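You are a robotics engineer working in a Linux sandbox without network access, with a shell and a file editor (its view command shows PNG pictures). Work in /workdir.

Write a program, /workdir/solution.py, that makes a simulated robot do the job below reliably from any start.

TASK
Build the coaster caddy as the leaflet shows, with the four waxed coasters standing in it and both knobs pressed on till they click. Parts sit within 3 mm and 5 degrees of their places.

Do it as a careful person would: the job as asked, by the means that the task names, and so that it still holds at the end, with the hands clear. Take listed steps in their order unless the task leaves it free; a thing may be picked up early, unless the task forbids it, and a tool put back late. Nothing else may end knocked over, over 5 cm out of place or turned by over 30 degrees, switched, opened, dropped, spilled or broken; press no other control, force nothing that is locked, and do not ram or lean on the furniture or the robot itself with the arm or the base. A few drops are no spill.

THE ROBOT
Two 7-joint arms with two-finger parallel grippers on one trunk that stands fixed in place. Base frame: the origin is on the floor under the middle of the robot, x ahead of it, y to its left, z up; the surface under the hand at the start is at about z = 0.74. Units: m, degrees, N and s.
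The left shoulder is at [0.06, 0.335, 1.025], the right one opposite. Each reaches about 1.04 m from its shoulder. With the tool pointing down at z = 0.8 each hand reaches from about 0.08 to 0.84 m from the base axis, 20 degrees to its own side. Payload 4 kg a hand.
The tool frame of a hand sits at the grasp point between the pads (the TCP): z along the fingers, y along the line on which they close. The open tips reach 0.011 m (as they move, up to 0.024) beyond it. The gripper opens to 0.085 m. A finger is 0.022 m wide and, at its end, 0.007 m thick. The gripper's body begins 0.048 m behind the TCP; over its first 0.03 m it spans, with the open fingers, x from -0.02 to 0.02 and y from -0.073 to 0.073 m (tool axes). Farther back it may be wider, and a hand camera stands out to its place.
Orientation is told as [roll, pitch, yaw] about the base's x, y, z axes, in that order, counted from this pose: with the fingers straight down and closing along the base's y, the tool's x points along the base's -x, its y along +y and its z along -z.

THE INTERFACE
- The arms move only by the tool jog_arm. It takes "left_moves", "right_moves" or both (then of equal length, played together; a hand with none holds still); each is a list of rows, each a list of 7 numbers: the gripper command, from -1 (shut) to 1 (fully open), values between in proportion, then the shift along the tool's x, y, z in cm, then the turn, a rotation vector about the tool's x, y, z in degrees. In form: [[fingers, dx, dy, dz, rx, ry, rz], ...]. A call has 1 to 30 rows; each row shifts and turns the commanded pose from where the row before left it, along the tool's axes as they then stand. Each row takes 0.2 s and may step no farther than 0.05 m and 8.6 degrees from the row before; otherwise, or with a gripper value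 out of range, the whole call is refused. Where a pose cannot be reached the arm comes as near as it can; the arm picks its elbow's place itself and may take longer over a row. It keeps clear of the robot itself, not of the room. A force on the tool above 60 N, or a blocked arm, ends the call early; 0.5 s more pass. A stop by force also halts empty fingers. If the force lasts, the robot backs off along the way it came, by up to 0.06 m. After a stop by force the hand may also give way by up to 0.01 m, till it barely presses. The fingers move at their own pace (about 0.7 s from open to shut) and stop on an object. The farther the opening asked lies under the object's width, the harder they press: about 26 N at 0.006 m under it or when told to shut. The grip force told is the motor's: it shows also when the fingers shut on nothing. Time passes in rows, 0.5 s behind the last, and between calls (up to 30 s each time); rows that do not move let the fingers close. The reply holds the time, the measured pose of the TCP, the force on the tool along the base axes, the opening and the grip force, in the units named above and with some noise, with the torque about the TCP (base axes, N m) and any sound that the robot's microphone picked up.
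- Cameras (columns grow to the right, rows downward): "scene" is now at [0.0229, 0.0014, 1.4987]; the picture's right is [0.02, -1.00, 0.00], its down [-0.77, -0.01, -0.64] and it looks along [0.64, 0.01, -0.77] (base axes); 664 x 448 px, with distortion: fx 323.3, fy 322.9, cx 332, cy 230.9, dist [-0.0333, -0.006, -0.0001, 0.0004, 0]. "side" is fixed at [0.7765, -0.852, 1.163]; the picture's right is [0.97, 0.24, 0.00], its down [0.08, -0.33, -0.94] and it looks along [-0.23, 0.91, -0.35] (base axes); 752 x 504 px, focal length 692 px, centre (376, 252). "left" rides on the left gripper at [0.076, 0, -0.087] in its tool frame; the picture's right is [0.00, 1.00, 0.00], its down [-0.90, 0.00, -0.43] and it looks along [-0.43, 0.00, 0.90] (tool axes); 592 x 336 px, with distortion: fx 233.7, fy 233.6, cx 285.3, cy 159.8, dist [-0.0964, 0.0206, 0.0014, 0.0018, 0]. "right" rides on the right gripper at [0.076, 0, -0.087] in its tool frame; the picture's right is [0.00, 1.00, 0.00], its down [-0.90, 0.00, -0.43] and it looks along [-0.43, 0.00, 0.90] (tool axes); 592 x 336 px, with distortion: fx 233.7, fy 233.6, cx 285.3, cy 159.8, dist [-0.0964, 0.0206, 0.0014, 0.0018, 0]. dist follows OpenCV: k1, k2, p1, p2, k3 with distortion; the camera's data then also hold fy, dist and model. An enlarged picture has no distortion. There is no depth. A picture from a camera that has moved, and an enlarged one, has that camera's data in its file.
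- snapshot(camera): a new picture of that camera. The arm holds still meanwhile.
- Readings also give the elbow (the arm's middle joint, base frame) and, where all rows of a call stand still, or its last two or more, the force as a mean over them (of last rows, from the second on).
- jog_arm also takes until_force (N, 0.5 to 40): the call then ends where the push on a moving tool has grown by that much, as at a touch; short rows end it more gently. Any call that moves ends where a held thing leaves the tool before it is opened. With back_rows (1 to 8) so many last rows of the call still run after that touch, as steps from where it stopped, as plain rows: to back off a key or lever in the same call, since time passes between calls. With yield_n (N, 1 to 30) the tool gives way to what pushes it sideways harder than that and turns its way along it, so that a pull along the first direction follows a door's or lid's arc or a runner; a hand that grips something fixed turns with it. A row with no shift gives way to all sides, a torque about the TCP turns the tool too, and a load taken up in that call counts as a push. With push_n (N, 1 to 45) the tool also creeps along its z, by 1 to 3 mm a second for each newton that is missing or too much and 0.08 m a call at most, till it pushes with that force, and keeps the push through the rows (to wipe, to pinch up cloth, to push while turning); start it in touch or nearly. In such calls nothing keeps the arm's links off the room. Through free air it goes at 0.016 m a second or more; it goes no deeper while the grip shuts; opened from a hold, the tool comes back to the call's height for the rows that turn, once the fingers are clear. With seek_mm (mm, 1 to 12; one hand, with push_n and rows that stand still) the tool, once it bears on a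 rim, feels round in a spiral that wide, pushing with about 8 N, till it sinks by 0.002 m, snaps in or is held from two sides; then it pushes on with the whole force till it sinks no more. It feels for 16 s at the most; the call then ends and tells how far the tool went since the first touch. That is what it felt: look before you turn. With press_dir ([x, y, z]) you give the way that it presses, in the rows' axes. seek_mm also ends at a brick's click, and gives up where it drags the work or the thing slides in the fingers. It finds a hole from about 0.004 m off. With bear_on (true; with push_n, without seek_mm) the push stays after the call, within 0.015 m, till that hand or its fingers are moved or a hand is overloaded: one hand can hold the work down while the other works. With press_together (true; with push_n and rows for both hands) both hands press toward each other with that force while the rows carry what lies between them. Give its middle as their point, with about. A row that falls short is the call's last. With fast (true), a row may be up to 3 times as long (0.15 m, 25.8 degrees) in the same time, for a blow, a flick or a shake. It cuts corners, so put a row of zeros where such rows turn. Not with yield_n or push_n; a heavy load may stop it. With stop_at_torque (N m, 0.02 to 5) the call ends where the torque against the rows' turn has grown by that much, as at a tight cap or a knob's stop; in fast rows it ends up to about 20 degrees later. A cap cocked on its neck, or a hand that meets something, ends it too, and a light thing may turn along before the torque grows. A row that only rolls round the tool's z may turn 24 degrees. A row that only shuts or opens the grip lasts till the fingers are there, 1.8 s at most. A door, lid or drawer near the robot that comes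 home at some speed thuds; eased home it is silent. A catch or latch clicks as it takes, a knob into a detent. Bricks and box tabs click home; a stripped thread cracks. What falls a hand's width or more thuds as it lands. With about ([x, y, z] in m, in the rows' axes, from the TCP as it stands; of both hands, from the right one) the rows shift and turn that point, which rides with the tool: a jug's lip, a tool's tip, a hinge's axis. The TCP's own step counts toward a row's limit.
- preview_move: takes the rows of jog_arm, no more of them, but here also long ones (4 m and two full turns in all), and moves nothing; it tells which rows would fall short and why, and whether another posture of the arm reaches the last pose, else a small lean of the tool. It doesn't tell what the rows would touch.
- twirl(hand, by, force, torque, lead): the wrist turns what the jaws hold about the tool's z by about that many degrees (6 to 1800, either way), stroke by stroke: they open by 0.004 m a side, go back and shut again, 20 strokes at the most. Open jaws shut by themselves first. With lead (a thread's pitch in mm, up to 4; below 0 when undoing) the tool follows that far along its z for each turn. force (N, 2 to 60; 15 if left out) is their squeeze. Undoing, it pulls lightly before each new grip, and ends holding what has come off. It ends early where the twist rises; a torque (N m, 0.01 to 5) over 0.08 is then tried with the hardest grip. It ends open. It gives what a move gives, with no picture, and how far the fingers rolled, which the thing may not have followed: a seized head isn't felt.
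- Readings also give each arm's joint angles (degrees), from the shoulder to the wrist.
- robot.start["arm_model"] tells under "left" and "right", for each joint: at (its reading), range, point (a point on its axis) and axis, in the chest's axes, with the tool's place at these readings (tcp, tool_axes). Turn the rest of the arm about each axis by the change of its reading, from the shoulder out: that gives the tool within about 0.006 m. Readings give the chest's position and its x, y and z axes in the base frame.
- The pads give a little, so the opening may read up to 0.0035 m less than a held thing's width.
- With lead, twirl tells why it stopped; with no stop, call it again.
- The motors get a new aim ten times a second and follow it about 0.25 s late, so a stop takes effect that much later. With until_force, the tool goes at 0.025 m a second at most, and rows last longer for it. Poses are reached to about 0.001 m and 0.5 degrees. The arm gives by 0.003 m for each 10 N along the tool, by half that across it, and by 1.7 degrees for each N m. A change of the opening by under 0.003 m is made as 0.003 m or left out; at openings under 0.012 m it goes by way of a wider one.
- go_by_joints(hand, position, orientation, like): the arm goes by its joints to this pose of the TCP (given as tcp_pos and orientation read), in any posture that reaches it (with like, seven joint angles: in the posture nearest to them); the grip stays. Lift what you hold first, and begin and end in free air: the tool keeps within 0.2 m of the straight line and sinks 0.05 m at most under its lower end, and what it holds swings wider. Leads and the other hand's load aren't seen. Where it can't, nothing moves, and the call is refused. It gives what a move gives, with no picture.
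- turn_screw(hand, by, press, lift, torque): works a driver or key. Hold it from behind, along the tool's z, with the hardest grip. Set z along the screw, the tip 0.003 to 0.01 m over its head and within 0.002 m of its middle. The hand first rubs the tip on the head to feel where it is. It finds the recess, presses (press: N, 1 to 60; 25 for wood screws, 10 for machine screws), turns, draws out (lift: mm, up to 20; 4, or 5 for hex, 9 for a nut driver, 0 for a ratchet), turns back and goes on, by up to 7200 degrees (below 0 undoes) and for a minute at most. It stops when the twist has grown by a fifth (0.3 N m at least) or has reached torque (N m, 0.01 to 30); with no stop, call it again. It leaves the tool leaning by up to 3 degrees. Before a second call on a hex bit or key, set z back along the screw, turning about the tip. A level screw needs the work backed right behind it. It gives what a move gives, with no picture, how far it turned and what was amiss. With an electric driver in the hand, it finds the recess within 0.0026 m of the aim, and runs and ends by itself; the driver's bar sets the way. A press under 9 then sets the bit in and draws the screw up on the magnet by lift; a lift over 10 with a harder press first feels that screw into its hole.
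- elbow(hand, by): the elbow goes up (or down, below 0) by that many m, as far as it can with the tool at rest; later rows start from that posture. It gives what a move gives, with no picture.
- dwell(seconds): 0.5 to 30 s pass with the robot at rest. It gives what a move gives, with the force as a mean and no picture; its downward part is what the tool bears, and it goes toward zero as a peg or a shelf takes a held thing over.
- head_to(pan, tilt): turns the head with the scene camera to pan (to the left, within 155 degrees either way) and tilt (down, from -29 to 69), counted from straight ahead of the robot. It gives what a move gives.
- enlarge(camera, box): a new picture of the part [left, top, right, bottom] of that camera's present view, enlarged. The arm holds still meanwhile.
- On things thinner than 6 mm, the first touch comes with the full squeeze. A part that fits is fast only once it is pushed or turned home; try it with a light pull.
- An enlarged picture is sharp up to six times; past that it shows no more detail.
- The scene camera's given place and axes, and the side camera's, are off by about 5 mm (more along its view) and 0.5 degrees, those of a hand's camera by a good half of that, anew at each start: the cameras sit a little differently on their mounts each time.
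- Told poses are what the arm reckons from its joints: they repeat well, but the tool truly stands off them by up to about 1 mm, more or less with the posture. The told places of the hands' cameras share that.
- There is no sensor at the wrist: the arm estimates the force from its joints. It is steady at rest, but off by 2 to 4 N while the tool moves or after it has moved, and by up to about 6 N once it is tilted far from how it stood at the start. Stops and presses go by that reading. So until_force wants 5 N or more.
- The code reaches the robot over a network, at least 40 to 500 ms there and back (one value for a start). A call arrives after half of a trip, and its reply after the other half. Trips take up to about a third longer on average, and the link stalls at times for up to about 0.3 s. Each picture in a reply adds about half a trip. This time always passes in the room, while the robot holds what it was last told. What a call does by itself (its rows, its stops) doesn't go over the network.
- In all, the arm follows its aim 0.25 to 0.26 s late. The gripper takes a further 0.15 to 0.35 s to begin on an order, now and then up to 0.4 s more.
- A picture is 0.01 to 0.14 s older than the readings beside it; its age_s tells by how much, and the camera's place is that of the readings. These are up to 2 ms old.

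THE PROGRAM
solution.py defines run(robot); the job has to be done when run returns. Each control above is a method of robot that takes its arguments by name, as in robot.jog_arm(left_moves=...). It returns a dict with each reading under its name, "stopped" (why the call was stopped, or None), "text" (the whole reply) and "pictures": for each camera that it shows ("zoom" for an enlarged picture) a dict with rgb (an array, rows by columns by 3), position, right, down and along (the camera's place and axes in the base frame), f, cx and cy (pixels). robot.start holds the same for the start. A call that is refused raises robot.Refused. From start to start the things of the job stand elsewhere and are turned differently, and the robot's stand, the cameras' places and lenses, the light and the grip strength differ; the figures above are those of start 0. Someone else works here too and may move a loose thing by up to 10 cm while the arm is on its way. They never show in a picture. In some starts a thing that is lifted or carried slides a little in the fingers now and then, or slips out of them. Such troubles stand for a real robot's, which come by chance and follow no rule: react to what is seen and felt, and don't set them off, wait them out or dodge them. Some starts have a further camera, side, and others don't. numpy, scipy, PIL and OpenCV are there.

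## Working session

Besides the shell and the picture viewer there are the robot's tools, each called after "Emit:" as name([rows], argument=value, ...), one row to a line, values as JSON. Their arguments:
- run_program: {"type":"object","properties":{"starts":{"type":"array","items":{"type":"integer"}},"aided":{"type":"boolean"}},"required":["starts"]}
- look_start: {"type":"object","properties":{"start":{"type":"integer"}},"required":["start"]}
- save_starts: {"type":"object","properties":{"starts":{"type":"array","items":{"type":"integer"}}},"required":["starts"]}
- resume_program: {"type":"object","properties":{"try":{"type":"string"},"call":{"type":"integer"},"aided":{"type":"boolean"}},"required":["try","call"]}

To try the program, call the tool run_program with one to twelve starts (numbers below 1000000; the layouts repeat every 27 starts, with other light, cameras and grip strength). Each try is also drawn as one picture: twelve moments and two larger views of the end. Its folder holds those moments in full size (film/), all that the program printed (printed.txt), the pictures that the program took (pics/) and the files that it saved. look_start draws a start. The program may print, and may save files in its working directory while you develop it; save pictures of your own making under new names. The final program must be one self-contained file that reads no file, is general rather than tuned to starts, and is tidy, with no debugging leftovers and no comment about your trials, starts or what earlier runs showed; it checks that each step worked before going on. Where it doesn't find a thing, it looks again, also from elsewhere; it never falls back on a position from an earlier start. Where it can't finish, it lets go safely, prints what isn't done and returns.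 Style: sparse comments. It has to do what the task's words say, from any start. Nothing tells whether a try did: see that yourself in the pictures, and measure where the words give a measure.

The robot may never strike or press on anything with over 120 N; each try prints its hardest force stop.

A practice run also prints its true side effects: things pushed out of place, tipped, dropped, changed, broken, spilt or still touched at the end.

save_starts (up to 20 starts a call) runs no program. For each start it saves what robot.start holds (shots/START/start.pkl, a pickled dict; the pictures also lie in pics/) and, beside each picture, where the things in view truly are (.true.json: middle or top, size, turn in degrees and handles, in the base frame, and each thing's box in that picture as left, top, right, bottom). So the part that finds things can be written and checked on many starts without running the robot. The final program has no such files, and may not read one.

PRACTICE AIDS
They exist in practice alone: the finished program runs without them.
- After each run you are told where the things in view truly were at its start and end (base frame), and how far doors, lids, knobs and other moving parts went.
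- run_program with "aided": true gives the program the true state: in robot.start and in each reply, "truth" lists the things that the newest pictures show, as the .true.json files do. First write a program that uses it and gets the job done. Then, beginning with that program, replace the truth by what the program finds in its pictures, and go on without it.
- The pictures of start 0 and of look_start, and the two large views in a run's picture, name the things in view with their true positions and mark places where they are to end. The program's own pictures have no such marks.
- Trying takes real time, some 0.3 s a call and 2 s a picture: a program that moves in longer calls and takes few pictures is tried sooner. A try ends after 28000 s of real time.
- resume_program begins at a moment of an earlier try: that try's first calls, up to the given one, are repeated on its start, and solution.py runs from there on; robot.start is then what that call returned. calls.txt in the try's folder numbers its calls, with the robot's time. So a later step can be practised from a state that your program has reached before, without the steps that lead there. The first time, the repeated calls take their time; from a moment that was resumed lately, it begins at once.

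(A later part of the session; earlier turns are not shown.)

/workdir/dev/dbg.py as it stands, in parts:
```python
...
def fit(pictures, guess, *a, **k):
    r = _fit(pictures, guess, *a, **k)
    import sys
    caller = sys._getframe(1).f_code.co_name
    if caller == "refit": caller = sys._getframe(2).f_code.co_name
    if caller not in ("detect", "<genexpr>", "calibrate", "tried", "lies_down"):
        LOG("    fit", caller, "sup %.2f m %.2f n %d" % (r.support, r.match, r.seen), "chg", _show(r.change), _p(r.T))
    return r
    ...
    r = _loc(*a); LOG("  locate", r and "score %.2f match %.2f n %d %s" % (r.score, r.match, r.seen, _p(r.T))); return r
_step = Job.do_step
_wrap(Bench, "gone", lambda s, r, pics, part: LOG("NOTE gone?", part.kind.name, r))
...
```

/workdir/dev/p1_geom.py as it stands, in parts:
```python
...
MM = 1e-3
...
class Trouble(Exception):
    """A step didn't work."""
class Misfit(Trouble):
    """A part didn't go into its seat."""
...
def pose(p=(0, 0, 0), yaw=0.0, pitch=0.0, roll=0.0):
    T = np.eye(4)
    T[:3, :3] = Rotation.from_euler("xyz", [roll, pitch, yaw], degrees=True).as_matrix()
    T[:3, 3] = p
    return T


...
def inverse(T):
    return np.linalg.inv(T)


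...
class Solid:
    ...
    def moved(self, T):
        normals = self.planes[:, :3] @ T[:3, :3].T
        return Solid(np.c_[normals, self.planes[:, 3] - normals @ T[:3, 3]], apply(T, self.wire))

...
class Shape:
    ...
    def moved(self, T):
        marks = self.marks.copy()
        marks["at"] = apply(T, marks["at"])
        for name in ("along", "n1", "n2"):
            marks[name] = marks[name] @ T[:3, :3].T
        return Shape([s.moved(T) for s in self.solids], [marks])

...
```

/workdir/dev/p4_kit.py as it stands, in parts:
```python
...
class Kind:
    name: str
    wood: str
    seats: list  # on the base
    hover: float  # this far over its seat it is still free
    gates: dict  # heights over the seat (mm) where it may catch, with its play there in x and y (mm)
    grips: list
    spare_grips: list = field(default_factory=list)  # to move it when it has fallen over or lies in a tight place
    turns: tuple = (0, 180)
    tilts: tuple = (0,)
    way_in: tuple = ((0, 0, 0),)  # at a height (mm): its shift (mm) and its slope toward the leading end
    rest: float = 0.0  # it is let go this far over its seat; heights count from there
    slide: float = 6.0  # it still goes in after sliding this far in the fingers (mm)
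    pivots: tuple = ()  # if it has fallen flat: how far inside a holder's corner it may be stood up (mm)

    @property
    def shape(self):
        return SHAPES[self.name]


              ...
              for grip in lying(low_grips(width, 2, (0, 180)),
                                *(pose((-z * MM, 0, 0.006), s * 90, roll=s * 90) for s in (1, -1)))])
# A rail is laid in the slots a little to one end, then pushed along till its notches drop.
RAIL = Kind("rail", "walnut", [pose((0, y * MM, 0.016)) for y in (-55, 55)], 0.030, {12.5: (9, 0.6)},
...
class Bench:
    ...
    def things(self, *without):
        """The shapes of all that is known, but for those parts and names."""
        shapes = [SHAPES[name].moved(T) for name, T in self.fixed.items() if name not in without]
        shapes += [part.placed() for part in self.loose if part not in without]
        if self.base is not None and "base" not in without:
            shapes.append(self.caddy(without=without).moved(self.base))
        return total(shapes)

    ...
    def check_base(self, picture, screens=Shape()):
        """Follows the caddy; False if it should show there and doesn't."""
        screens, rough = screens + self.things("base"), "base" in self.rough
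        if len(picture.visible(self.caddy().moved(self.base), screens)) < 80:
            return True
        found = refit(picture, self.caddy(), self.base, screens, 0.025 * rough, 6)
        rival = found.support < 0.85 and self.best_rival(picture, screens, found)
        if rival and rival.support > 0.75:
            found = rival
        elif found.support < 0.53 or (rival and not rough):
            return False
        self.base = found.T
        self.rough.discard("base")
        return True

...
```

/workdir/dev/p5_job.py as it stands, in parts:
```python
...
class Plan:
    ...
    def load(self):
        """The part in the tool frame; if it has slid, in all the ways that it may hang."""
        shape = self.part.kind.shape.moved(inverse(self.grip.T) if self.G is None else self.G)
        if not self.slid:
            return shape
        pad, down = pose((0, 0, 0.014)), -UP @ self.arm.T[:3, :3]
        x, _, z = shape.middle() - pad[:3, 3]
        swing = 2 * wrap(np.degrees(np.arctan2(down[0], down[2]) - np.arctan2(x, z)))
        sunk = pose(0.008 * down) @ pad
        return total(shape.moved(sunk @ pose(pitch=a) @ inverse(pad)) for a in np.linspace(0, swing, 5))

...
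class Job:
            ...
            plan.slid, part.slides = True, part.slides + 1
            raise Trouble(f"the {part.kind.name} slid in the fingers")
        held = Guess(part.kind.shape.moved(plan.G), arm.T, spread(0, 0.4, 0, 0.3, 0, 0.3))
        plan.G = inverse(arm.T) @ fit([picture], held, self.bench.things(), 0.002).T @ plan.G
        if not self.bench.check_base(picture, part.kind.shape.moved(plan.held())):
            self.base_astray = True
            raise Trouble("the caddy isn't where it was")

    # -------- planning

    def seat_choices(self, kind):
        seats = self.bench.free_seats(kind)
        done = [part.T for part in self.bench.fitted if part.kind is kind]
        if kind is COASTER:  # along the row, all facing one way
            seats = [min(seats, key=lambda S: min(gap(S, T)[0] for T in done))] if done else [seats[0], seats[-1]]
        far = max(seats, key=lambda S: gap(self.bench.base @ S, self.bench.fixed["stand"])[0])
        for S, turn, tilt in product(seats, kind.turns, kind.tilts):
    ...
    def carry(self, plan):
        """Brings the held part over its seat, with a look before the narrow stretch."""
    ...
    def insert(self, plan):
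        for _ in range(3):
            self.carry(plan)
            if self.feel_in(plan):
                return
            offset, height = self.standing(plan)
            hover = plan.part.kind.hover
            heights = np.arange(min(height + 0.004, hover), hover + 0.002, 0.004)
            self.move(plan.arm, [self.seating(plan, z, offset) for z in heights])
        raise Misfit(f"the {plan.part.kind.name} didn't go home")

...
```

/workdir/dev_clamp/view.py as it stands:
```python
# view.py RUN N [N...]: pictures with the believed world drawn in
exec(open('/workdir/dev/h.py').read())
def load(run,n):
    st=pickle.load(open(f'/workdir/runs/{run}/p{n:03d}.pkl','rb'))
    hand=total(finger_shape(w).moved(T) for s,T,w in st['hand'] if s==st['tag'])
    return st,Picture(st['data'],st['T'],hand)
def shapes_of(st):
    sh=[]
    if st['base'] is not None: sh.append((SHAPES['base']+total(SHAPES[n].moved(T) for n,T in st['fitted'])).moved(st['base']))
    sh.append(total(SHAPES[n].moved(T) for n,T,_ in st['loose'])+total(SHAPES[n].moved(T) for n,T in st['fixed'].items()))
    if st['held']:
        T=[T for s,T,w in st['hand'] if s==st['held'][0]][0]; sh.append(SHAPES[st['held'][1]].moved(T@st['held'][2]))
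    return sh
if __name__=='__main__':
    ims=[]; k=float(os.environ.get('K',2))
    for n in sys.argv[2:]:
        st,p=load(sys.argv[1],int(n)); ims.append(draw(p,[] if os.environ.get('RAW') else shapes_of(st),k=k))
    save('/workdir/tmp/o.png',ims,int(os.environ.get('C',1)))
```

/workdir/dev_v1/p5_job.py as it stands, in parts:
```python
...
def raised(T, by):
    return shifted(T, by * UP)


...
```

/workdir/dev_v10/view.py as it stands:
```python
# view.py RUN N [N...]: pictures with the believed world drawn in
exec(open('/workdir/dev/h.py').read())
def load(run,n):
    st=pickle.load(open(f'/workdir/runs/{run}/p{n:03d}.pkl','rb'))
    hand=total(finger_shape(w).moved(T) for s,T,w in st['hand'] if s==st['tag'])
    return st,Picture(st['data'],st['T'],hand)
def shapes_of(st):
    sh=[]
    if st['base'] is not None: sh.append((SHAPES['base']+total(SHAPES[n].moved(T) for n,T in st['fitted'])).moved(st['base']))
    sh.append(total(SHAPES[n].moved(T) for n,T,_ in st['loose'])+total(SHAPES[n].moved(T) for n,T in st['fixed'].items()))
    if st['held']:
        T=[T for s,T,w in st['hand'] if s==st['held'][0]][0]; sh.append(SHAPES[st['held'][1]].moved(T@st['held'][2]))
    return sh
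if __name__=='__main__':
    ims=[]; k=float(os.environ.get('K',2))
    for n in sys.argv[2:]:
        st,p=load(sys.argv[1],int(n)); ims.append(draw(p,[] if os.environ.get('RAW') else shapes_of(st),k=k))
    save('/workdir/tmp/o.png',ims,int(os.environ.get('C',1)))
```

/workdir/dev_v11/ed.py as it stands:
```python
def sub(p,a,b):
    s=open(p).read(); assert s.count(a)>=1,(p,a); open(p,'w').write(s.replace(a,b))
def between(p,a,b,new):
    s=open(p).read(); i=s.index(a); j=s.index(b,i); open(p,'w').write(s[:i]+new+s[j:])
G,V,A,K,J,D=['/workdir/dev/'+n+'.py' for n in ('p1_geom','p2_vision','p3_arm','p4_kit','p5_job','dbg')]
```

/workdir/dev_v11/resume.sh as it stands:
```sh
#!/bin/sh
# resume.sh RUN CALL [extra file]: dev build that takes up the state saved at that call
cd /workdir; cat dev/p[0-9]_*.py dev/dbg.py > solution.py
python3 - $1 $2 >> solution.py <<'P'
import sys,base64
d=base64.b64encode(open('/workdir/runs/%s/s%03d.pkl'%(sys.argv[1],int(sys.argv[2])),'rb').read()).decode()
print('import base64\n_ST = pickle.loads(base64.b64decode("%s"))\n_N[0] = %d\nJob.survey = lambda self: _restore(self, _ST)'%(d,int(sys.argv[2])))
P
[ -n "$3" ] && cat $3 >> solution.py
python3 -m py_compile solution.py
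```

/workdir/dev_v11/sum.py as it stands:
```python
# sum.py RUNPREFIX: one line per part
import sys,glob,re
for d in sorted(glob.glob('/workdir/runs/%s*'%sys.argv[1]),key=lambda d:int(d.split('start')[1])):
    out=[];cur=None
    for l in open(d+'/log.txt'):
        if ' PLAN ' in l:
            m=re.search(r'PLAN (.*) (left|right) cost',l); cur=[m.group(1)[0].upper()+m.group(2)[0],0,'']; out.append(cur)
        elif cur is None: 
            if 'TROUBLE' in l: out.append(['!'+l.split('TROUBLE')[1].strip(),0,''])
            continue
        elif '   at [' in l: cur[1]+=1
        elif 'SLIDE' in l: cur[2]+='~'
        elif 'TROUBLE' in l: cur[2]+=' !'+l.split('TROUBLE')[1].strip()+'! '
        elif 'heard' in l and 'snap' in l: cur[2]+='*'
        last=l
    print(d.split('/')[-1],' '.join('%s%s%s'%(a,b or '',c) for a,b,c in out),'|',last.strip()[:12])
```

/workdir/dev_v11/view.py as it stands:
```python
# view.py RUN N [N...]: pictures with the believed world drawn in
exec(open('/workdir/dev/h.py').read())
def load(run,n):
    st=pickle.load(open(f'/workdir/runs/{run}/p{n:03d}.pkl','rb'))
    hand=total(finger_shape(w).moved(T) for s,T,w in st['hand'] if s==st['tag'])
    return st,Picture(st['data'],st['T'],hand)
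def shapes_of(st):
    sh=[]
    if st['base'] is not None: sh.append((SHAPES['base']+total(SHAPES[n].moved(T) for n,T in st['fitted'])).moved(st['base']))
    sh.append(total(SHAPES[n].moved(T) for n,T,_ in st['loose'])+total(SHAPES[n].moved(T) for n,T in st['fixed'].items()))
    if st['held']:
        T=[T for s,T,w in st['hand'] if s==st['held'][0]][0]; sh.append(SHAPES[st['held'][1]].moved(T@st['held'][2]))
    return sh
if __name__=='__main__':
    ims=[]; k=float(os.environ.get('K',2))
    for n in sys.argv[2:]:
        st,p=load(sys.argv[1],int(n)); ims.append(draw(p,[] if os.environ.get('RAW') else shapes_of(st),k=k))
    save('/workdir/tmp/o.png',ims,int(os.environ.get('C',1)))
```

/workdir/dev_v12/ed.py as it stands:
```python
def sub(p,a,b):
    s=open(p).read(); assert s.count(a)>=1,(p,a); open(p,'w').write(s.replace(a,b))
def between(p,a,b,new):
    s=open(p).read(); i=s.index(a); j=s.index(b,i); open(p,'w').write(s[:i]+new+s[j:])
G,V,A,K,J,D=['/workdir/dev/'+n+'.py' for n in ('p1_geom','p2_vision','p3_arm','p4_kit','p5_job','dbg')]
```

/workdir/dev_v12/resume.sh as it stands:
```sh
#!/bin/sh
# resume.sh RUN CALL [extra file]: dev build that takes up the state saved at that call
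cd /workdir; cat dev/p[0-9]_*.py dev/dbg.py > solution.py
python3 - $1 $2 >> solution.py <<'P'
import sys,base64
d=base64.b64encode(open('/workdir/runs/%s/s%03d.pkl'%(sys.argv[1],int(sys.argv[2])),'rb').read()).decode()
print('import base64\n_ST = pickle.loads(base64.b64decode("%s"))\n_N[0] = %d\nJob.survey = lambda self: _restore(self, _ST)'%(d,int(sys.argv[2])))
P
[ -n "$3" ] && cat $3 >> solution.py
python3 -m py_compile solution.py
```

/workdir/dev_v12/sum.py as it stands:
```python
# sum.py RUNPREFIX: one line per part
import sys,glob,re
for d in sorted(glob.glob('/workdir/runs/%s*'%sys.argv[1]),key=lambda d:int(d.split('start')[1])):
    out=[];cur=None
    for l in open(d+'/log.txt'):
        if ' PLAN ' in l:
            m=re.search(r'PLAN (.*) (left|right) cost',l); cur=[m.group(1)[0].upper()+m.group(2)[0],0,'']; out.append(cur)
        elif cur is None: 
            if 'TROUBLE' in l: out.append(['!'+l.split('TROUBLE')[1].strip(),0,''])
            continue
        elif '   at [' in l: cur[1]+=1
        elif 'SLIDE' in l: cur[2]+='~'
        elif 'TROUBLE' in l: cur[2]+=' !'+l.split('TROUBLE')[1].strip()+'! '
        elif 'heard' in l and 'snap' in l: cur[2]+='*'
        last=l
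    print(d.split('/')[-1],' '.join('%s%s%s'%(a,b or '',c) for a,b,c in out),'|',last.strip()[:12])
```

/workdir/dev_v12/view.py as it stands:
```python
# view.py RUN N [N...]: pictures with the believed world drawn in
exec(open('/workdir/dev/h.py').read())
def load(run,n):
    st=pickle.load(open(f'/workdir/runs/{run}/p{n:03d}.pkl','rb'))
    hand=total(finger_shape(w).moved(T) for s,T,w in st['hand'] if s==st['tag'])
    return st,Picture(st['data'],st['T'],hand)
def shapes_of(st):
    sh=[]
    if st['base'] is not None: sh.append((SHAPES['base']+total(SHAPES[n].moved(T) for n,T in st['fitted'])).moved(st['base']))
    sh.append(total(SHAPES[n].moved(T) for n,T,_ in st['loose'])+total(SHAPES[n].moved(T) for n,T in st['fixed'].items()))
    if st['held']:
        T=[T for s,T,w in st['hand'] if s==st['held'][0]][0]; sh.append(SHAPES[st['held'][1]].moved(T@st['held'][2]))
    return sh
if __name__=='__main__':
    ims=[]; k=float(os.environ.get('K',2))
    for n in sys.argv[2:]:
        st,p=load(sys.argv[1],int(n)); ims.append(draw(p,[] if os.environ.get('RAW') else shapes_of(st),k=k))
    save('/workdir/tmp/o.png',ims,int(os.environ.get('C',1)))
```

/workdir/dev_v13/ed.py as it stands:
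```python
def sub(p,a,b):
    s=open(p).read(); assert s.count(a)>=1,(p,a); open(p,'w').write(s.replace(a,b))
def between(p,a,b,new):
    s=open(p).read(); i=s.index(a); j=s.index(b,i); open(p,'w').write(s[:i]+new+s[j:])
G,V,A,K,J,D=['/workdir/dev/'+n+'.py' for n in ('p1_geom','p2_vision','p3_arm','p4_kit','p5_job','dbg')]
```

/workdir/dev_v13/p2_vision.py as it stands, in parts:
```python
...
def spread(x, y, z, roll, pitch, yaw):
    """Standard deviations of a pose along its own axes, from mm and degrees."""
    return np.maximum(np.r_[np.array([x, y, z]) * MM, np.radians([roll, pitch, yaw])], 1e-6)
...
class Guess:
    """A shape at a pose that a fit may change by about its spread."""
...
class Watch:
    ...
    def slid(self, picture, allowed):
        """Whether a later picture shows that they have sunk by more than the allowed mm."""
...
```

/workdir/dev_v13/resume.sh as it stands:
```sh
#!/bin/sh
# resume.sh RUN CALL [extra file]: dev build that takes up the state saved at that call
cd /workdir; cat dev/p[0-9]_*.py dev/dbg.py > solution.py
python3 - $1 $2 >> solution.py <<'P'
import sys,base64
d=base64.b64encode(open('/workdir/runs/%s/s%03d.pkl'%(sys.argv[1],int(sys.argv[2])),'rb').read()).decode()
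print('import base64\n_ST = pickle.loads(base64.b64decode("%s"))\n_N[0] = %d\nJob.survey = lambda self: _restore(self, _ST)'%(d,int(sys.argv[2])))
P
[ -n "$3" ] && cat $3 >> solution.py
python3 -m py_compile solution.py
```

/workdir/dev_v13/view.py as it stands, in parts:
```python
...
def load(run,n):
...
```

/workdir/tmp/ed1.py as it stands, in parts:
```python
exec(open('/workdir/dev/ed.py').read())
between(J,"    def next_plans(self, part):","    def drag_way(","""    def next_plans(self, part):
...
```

```bash
cd /workdir && grep -n "slid\b\|\.slid" dev/p*.py dev/dbg.py dev/*_test.py | cut -c1-170; for b in 060 064 065 066 068 070; do python3 dev/sum.py $b; done | grep -o "[ERCHK][lr][0-9]\+[^!]\{0,2\}\(![^!]*!\)\?" | awk '{n=substr($1,3)+0; if (n>9) print}'
```

```text
dev/p2_vision.py:326:    def slid(self, picture, allowed):
dev/p5_job.py:40:    slid: bool = False
dev/p5_job.py:58:        """The part in the tool frame; if it has slid, in all the ways that it may hang."""
dev/p5_job.py:60:        if not self.slid:
dev/p5_job.py:157:                plan.G, plan.width, plan.slid = inverse(plan.arm.T) @ raised(plan.held(), -0.04), plan.arm.width, True
dev/p5_job.py:158:                raise Trouble("the end piece slid down to its peg")
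dev/p5_job.py:256:        if part.slides < 3 and plan.watch.slid(picture, part.kind.slide):
dev/p5_job.py:257:            plan.slid, part.slides = True, part.slides + 1
dev/p5_job.py:258:            raise Trouble(f"the {part.kind.name} slid in the fingers")
dev/p5_job.py:553:            if height < (4 + kind.slide) * MM and (stopped or last < 0):
dev/p5_job.py:674:                arm.follow(line(arm.aim, raised(T, -0.012), 0.002), until_force=12 if plan.slid else 6)
dev/dbg.py:84:_wrap(Watch, "slid", lambda s, r, *a: LOG("    SLIDE" if r else "    held", "[ %d ] weight %.2f" % (not r, s.weight.sum())))
Cr27 H
Cr15 H
Er23~ !the end piece slid in the fingers!
Er69 !the end piece didn't go home!
```

```bash
cd /workdir && python3 - <<'E'
exec(open('/workdir/dev/ed.py').read())
sub(K,"elif found.support < 0.53 or","elif found.support < 0.5 or")
sub(K,'''    pivots: tuple = ()  #''','''    sink: float = 0.008  # it may hang this much lower once it has slid
    pivots: tuple = ()  #''')
sub(K,'''*(pose((-z * MM, 0, 0.006), s * 90, roll=s * 90) for s in (1, -1)))])
''','''*(pose((-z * MM, 0, 0.006), s * 90, roll=s * 90) for s in (1, -1)))],
           sink=0.025)
''')
sub(J,"    slid: bool = False\n","    sunk: float = 0.0  # how far it may have slid\n")
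sub(J,"        if not self.slid:\n","        if not self.sunk:\n")
sub(J,"sunk = pose(0.008 * down) @ pad","sunk = pose(self.sunk * down) @ pad")
sub(J,'''                plan.G, plan.width, plan.slid = inverse(plan.arm.T) @ raised(plan.held(), -0.04), plan.arm.width, True
''','''                plan.G, plan.width, plan.sunk = inverse(plan.arm.T) @ raised(plan.held(), -0.04), plan.arm.width, 0.008
''')
between(J,"        if part.slides < 3 and plan.watch.slid","    # -------- planning",'''        self.base_astray = not self.bench.check_base(picture, part.kind.shape.moved(plan.held()))
        if part.slides < 3 and plan.watch.slid(picture, part.kind.slide):
            plan.sunk, part.slides = part.kind.sink, part.slides + 1
            raise Trouble(f"the {part.kind.name} slid in the fingers")
        if self.base_astray:
            raise Trouble("the caddy isn't where it was")
        held = Guess(part.kind.shape.moved(plan.G), arm.T, spread(0, 0.4, 0, 0.3, 0, 0.3))
        plan.G = inverse(arm.T) @ fit([picture], held, self.bench.things(), 0.002).T @ plan.G

''')
sub(J,"until_force=12 if plan.slid else 6","until_force=12 if plan.sunk else 6")
sub(J,'''        for _ in range(3):
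            self.carry(plan)''','''        for _ in range(2):
            self.carry(plan)''')
sub(J,'''        raise Misfit(f"the {plan.part.kind.name} didn't go home")''','''        plan.sunk = plan.part.kind.sink
        raise Misfit(f"the {plan.part.kind.name} didn't go home")''')
E
grep -n "def put_down" -A18 dev/p5_job.py; grep -n "def free_spots" -A26 dev/p5_job.py | head -5; awk 'length>120' dev/p[0-9]_*.py
```

```text
668:    def put_down(self, plan):
669-        """Sets the held part on a free spot of the bench, or failing that on whatever is under it."""
670-        arm, part = plan.arm, plan.part
671-        spots = (spot for onward in (self.next_plans, None) for spot in islice(self.free_spots(plan, onward), 6))
672-        for P, T, way in spots:
673-            if arm.can_follow(way + [T]):
674-                self.move(arm, way)
675-                arm.follow(line(arm.aim, raised(T, -0.012), 0.002), until_force=12 if plan.sunk else 6)
676-                self.check_hold()
677-                part.T, part.rough, part.stray = settled(part.kind, P), False, True
678-                self.bench.loose.append(part)
679-                break
680-        else:
681-            height = part.kind.shape.bottom(plan.held()) - TABLE
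682-            arm.follow(line(arm.aim, raised(arm.aim, -height - 0.005), 0.003), until_force=6)
683-        self.let_go(arm)
684-
685-    def sits_right(self, plan):
686-        """Whether the part shows in its seat; its cross edges tell the most about its height."""
388:    def free_spots(self, plan, onward):
389-        """The handiest places for the part from which that planner gets on; each with the tool's pose and way there."""
390-        arm, part, bench, dragged = plan.arm, plan.part, self.bench, isinstance(plan.grip, Drag)
391-        A, G = (plan.take(), inverse(plan.grip.T)) if plan.G is None else (arm.aim, plan.G)
392-        down, shape = plan.grip.down, part.kind.shape
```

```bash
cd /workdir && sed -i 's/^_step = Job.do_step$//' dev/dbg.py && dev/resume.sh 070_start229 129 tmp/e6.py
```

```text
(no output)
```

Emit:
resume_program(try="070_start229", call=129)

```text
start 229: the program ran to its end; ended at 713 s after 193 calls; force stops 0; side effects: none; picture: runs/071_start229/film.png
truly, at the start (base frame, m): caddy base middle [0.449, -0.134, 0.75], turned -100.0 degrees; waxed coaster middle [0.435, 0.199, 0.792], turned 0.0 degrees; waxed coaster middle [0.435, 0.153, 0.792], turned 0.0 degrees; waxed coaster middle [0.435, 0.107, 0.792], turned 0.0 degrees; waxed coaster middle [0.435, 0.061, 0.792], turned 0.0 degrees; caddy end piece middle [0.435, -0.273, 0.83], turned -90.0 degrees; caddy rail middle [0.271, 0.123, 0.751], turned -65.0 degrees; caddy end piece middle [0.435, -0.337, 0.83], turned -90.0 degrees; caddy rail middle [0.34, 0.06, 0.751], turned -89.0 degrees; caddy handle bar middle [0.29, -0.096, 0.746], turned -90.0 degrees; caddy knob middle [0.304, -0.23, 0.751], turned 146.0 degrees; caddy knob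 middle [0.234, -0.079, 0.751], turned -170.0 degrees; coaster caddy leaflet middle [0.646, -0.056, 0.873], turned -89.0 degrees; red hose plug middle [0.395, -0.478, 0.747], turned -90.0 degrees; red hose plug middle [0.395, -0.532, 0.747], turned -90.0 degrees
truly, at the end (base frame, m): caddy base middle [0.446, -0.113, 0.75], turned -98.0 degrees; waxed coaster middle [0.435, 0.199, 0.792], turned 0.0 degrees; waxed coaster middle [0.435, 0.153, 0.792], turned 0.0 degrees; waxed coaster middle [0.435, 0.107, 0.792], turned 0.0 degrees; waxed coaster middle [0.435, 0.061, 0.792], turned 0.0 degrees; caddy end piece middle [0.455, -0.048, 0.831], turned -98.0 degrees; caddy rail middle [0.391, -0.106, 0.787], turned -98.0 degrees; caddy end piece middle [0.437, -0.179, 0.831], turned -98.0 degrees; caddy rail middle [0.5, -0.121, 0.787], turned -98.0 degrees; caddy handle bar middle [0.29, -0.096, 0.746], turned -90.0 degrees; caddy knob middle [0.304, -0.23, 0.751], turned 146.0 degrees; caddy knob middle [0.234, -0.079, 0.751], turned -170.0 degrees; green trainer hose middle [0.303, -0.655, 0.744]; red trainer hose middle [0.303, -0.543, 0.744]; green hose plug middle [0.395, -0.644, 0.747], turned -90.0 degrees
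Stopped: enough. Not fitted: 4 x coaster, 1 x handle bar, 2 x knob.
```

```bash
cd /workdir; grep -v "check_part\|check_holders\|preview" runs/071_start229/log.txt | cut -c1-190 | sed -n 1,70p; python3 dev/sum.py 071 | cut -c1-400; dev/resume.sh 070_start229 266 tmp/e6.py
```

```text
 214 STATE at call 129
 215 PLAN end piece Grip right cost 0.30 part (435.6 -336.6 760.0 | [0.  0.  0.3]) grip (0.0 0.0 123.0 | [  0.   0. 180.]) rock 0 seat (-66.0 0.0 0.0 | [  0.   0. -90.]) 0
 216   #132 t302 r 1  [0.4559, -0.071, 0.9873] [0.1, 0.1, 171.4] F [0.9, -1.3, -0.5] w 0.0 J [ 31  25  -3  85   1  70 -43]  
 217   #133 t305 r 8  [0.4364, -0.3371, 0.963] [-0.3, 0.2, -179.5] F [0.9, -0.6, 0.2] w 0.0851 J [  0  14   2 106  -1  59   3]  
 220   #135 snapshot right
 220     fit check_base sup 0.89 m 0.75 n 584 chg [-1.09 -0.64  0.11  0.19 -0.07  0.12] (444.9 -136.7 760.1 | [ 0.2 -0.1  0.1])
 222   #136 t309 r 4  [0.4352, -0.3365, 0.9633] [-0.2, 0.2, -179.5] F [0.4, -1.7, -0.7] w 0.0285 J [  1  14   2 106  -1  59   3]  
 225   #137 t313 r 17 {'until_force': 10} [0.4353, -0.3365, 0.8827] [-0.2, 0.1, -179.5] F [0.7, -0.8, -0.3] w 0.0285 J [  0  21   2 114  -1  44   3]  
 226   #138 t315 r 2  [0.4352, -0.3367, 0.8825] [-0.2, 0.1, -179.5] F [0.5, -0.9, -0.5] w 0.0118 J [  0  21   2 114  -1  44   3]  
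 228   #140 snapshot right
 233   #141 t321 r 20  [0.4353, -0.2022, 0.9144] [0.3, 0.2, 171.9] F [0.7, -2.2, 2.1] w 0.0118 J [ 20  21   1 107   0  52 -27]  
 234   #142 t322 r 1 {'until_force': 9} [0.4348, -0.2025, 0.9116] [0.1, 0.0, 171.9] F [1.1, -1.0, -1.1] w 0.0118 J [ 19  21   1 108   0  51 -26]  
 237   #144 snapshot right
 237     fit check_base sup 0.60 m 0.41 n 556 chg [ 0.82 -1.57 -0.84 -0.11  0.41  0.54] (445.7 -138.3 759.2 | [-0.1  0.4  0.5])
 237     fit best_rival sup 0.97 m 0.77 n 552 chg [ 0.25  0.02 -0.23  0.01 -0.12  0.57] (449.1 -112.7 759.8 | [ 0.  -0.1  0.6])
 238     fit best_rival sup 0.50 m 0.33 n 528 chg [-2.06  0.1  -0.57 -0.1   0.12 -0.01] (442.1 -164.1 759.4 | [-0.1  0.1 -0. ])
 238     fit best_rival sup 0.60 m 0.41 n 556 chg [-1.95  0.21 -0.82 -0.11  0.41 -1.61] (445.7 -138.3 759.2 | [-0.1  0.4 -0. ])
 238     fit best_rival sup 0.58 m 0.38 n 598 chg [-0.03 -0.1  -0.42  0.02 -0.05  0.  ] (452.6 -87.0 759.6 | [ 0.  -0.1  0. ])
 238     fit best_rival sup 0.51 m 0.30 n 574 chg [-0.33 -0.23 -0.18  0.05  0.04 -1.1 ] (455.8 -61.4 759.8 | [0.  0.  0.5])
 238 NOTE rival sup 0.97 m 0.77 (449.1 -112.7 760.0 | [ 0.   0.  82.3])
 238     SLIDE [ 0 ] weight 7.67
 238 TROUBLE the end piece slid in the fingers
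 247   #146 t332 r 25  [0.3753, -0.3947, 0.9309] [0.0, 0.0, 149.5] F [0.9, -0.1, -1.3] w 0.0118 J [ -1  10  12 119  -3  51 -15]  
 252   #147 t337 r 27 {'until_force': 12} [0.375, -0.3939, 0.8956] [0.0, 0.0, 149.6] F [0.4, 0.5, 1.0] w 0.0118 J [ -2  14  12 122  -4  44 -14] STOP stopped in row 22 (right hand): F
 254   #148 t338 r 2  [0.3751, -0.3939, 0.8956] [0.0, 0.0, 149.6] F [0.7, 0.1, 0.4] w 0.0241 J [ -2  14  12 122  -4  44 -14]  
 256   #149 t341 r 9  [0.3748, -0.3939, 0.9653] [0.0, 0.0, 149.6] F [0.4, -2.4, 0.5] w 0.0241 J [ -1   7  12 115  -2  58 -16]  
 256 STATE at call 149
 258 PLAN end piece Grip right cost 0.36 part (374.6 -394.0 753.5 | [  0.    0.  -30.5]) grip (0.0 0.0 123.0 | [0. 0. 0.]) rock 0 seat (-66.0 0.0 0.0 | [  0.   0. -90.]) 0
 259   #152 t343 r 1  [0.3749, -0.394, 0.9651] [0.0, 0.0, 149.6] F [0.5, -2.3, 0.5] w 0.0241 J [ -1   7  12 115  -2  58 -16]  
 262   #153 t349 r 26  [0.3753, -0.3937, 0.9377] [0.1, -0.2, -30.5] F [2.3, -0.4, 0.5] w 0.0847 J [-20  10  -9 118   2  52 159]  
 264   #155 snapshot right
 264     fit check_base sup 0.93 m 0.71 n 366 chg [-0.73  0.31 -1.36 -0.13  0.   -0.09] (448.4 -112.4 758.6 | [-0.1  0.  -0.1])
 265   #156 t352 r 4  [0.3788, -0.397, 0.9378] [0.1, -0.1, -30.2] F [0.6, -1.0, -0.6] w 0.0281 J [-20  11  -9 117   2  52 160]  
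 267   #157 t356 r 13 {'until_force': 10} [0.3787, -0.3969, 0.8762] [0.1, -0.1, -30.2] F [0.2, -0.5, -0.4] w 0.0281 J [-19  18  -9 123   4  40 158]  
 268   #158 t358 r 2  [0.3787, -0.3969, 0.8765] [0.1, -0.1, -30.2] F [0.3, -0.5, -0.3] w 0.0118 J [-19  17  -9 123   4  40 158]  
 271   #160 snapshot right
 277   #161 t365 r 27  [0.4362, -0.1976, 0.9143] [-0.2, 0.0, -7.5] F [1.1, -0.8, -0.7] w 0.0118 J [  6  22 -18 106   9  53 144]  
 278   #162 t366 r 2  [0.44, -0.1773, 0.9145] [-0.1, 0.0, -7.6] F [0.5, -0.5, -1.2] w 0.0118 J [  8  24 -19 104   9  53 142]  
 279   #163 t367 r 1 {'until_force': 9} [0.4393, -0.1777, 0.9132] [0.2, 0.0, -7.6] F [-0.1, -1.6, 0.2] w 0.0118 J [  8  24 -19 105   9  53 142]  
 281   #165 snapshot right
 281     fit check_base sup 0.95 m 0.75 n 557 chg [ 0.26 -0.93 -0.58  0.05 -0.04 -0.  ] (448.7 -113.3 759.4 | [ 0. -0. -0.])
 281     held [ 1 ] weight 7.61
 281     fit sight sup 0.65 m 0.42 n 99 chg [ 0.    0.51 -0.    0.11  0.    0.07] (439.5 -177.2 913.3 | [179.9   0.  172.3])
 283   #166 t371 r 8 {'until_force': 7} [0.4402, -0.179, 0.8987] [0.2, 0.0, -7.6] F [-1.5, -0.8, -0.3] w 0.0118 J [  8  25 -19 106  10  50 141]  
 283       at [0.11 0.45] h 15.7
 285   #167 t374 r 19 {'until_force': 7} [0.4401, -0.179, 0.8954] [0.2, -0.1, -7.6] F [0.9, 0.6, 1.0] w 0.0118 J [  8  25 -19 106  10  50 141] STOP stopped in row 10 (right hand): F
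 285       at [0.22 0.44] h 12.4
 287   #168 t377 r 19 {'until_force': 7} [0.439, -0.1796, 0.8953] [0.2, -0.1, -7.6] F [0.7, -0.7, 0.2] w 0.0118 J [  8  25 -19 107  10  50 141] STOP stopped in row 10 (right hand): F
 287       at [-0.78 -0.3 ] h 12.3
 290   #169 t379 r 19 {'until_force': 7} [0.4401, -0.1804, 0.8953] [0.2, -0.1, -7.6] F [0.8, -0.2, -0.8] w 0.0118 J [  7  25 -19 106  10  50 141] STOP stopped in row 10 (right hand): F
 290       at [ 0.41 -0.95] h 12.3
 293   #170 t382 r 20 {'until_force': 7} [0.4397, -0.1781, 0.8953] [0.1, -0.1, -7.6] F [0.6, 0.1, 0.2] w 0.0118 J [  8  25 -19 106  10  50 141] STOP stopped in row 10 (right hand): F
 293       at [-0.29  1.06] h 12.3
 296   #171 t385 r 19 {'until_force': 7} [0.4411, -0.179, 0.8952] [0.2, -0.1, -7.6] F [0.8, 0.1, 0.2] w 0.0118 J [  8  25 -19 106  10  50 141] STOP stopped in row 9 (right hand): F
 296       at [1.21 0.58] h 12.2
 299   #172 t388 r 19 {'until_force': 7} [0.4387, -0.1799, 0.8952] [0.2, -0.1, -7.6] F [-0.2, -0.6, -0.7] w 0.0118 J [  7  25 -19 107  10  50 141] STOP stopped in row 11 (right hand): F
 299       at [-1.04 -0.64] h 12.2
 302   #173 t390 r 19 {'until_force': 7} [0.4409, -0.1805, 0.8952] [0.2, -0.1, -7.6] F [-0.1, -1.5, -0.3] w 0.0118 J [  7  25 -19 106  10  50 141] STOP stopped in row 10 (right hand): F
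 302       at [ 1.22 -0.94] h 12.2
 305   #174 t393 r 19 {'until_force': 7} [0.4384, -0.1782, 0.8953] [0.2, -0.1, -7.6] F [0.4, -1.8, 1.1] w 0.0118 J [  7  25 -20 107  11  50 140] STOP stopped in row 10 (right hand): F
 305       at [-1.57  1.  ] h 12.3
 308   #175 t396 r 20 {'until_force': 7} [0.4391, -0.1807, 0.8952] [-0.1, -0.1, -7.6] F [0.6, -1.0, -0.1] w 0.0118 J [  7  25 -20 106  11  50 140] STOP stopped in row 11 (right hand): F
 308       at [-0.53 -2.02] h 12.2
 310   #176 t399 r 19 {'until_force': 7} [0.4415, -0.1774, 0.8953] [0.2, -0.1, -7.6] F [-0.7, -1.2, 0.5] w 0.0118 J [  7  26 -20 106  11  50 140] STOP stopped in row 10 (right hand): F
 310       at [1.39 2.22] h 12.3
 313   #177 t401 r 19 {'until_force': 7} [0.4402, -0.1779, 0.8954] [0.2, -0.1, -7.7] F [2.3, -1.6, -0.2] w 0.0118 J [  7  26 -20 106  11  50 140] STOP stopped in row 9 (right hand): F
 313       at [0.17 1.54] h 12.4
 316   #178 t404 r 20 {'until_force': 7} [0.4409, -0.1796, 0.8953] [0.2, -0.1, -7.7] F [1.1, -0.9, 1.9] w 0.0118 J [  7  26 -20 106  11  50 140] STOP stopped in row 10 (right hand): F
 316       at [ 1.1  -0.05] h 12.3
 318   #179 t407 r 20 {'until_force': 7} [0.4378, -0.1789, 0.8954] [0.2, -0.1, -7.7] F [1.2, 0.1, 0.0] w 0.0118 J [  7  25 -20 107  11  50 140] STOP stopped in row 11 (right hand): F
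071_start229 Er~ !the end piece slid in the fingers!  Er46 !the end piece didn't go home!  Er2 Rr2 Rr2 !enough!  | 585 end
```

Emit:
resume_program(try="070_start229", call=266)

```text
start 229: the program ran to its end; ended at 709 s after 81 calls; force stops 0; side effects: none; picture: runs/072_start229/film.png
truly, at the start (base frame, m): caddy base middle [0.449, -0.134, 0.75], turned -100.0 degrees; waxed coaster middle [0.435, 0.199, 0.792], turned 0.0 degrees; waxed coaster middle [0.435, 0.153, 0.792], turned 0.0 degrees; waxed coaster middle [0.435, 0.107, 0.792], turned 0.0 degrees; waxed coaster middle [0.435, 0.061, 0.792], turned 0.0 degrees; caddy end piece middle [0.435, -0.273, 0.83], turned -90.0 degrees; caddy rail middle [0.271, 0.123, 0.751], turned -65.0 degrees; caddy end piece middle [0.435, -0.337, 0.83], turned -90.0 degrees; caddy rail middle [0.34, 0.06, 0.751], turned -89.0 degrees; caddy handle bar middle [0.29, -0.096, 0.746], turned -90.0 degrees; caddy knob middle [0.304, -0.23, 0.751], turned 146.0 degrees; caddy knob middle [0.234, -0.079, 0.751], turned -170.0 degrees; coaster caddy leaflet middle [0.646, -0.056, 0.873], turned -89.0 degrees; red hose plug middle [0.395, -0.478, 0.747], turned -90.0 degrees; red hose plug middle [0.395, -0.532, 0.747], turned -90.0 degrees
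truly, at the end (base frame, m): caddy base middle [0.446, -0.137, 0.75], turned -97.0 degrees; waxed coaster middle [0.435, 0.199, 0.792], turned 0.0 degrees; waxed coaster middle [0.435, 0.153, 0.792], turned 0.0 degrees; waxed coaster middle [0.435, 0.107, 0.792], turned 0.0 degrees; waxed coaster middle [0.435, 0.061, 0.792], turned 0.0 degrees; caddy end piece middle [0.454, -0.072, 0.831], turned -97.0 degrees; caddy rail middle [0.5, -0.143, 0.787], turned 83.0 degrees; caddy end piece middle [0.437, -0.202, 0.831], turned -97.0 degrees; caddy rail middle [0.391, -0.131, 0.787], turned -97.0 degrees; caddy handle bar middle [0.29, -0.096, 0.746], turned -90.0 degrees; caddy knob middle [0.304, -0.23, 0.751], turned 146.0 degrees; caddy knob middle [0.234, -0.079, 0.751], turned -170.0 degrees; green trainer hose middle [0.303, -0.655, 0.744]; red trainer hose middle [0.303, -0.543, 0.744]; green hose plug middle [0.395, -0.644, 0.747], turned -90.0 degrees
Stopped: enough. Not fitted: 4 x coaster, 1 x handle bar, 2 x knob.
```

```bash
cd /workdir && K=1.5 C=2 python3 dev/view.py 071_start229 160 165 && python3 - <<'E'
import cv2,numpy as np,pickle
ims=[]
for r,n in (('071_start229',160),('071_start229',165),('070_start229',16),('070_start229',20)):
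    st=pickle.load(open(f'/workdir/runs/{r}/p{n:03d}.pkl','rb')); im=np.ascontiguousarray(st['data']['rgb'])[30:336,225:345]
    ims.append(cv2.resize(im,None,fx=3,fy=3,interpolation=cv2.INTER_CUBIC))
cv2.imwrite('/workdir/tmp/o2.png',np.hstack(ims)[...,::-1])
E
```

```text
(no output)
```

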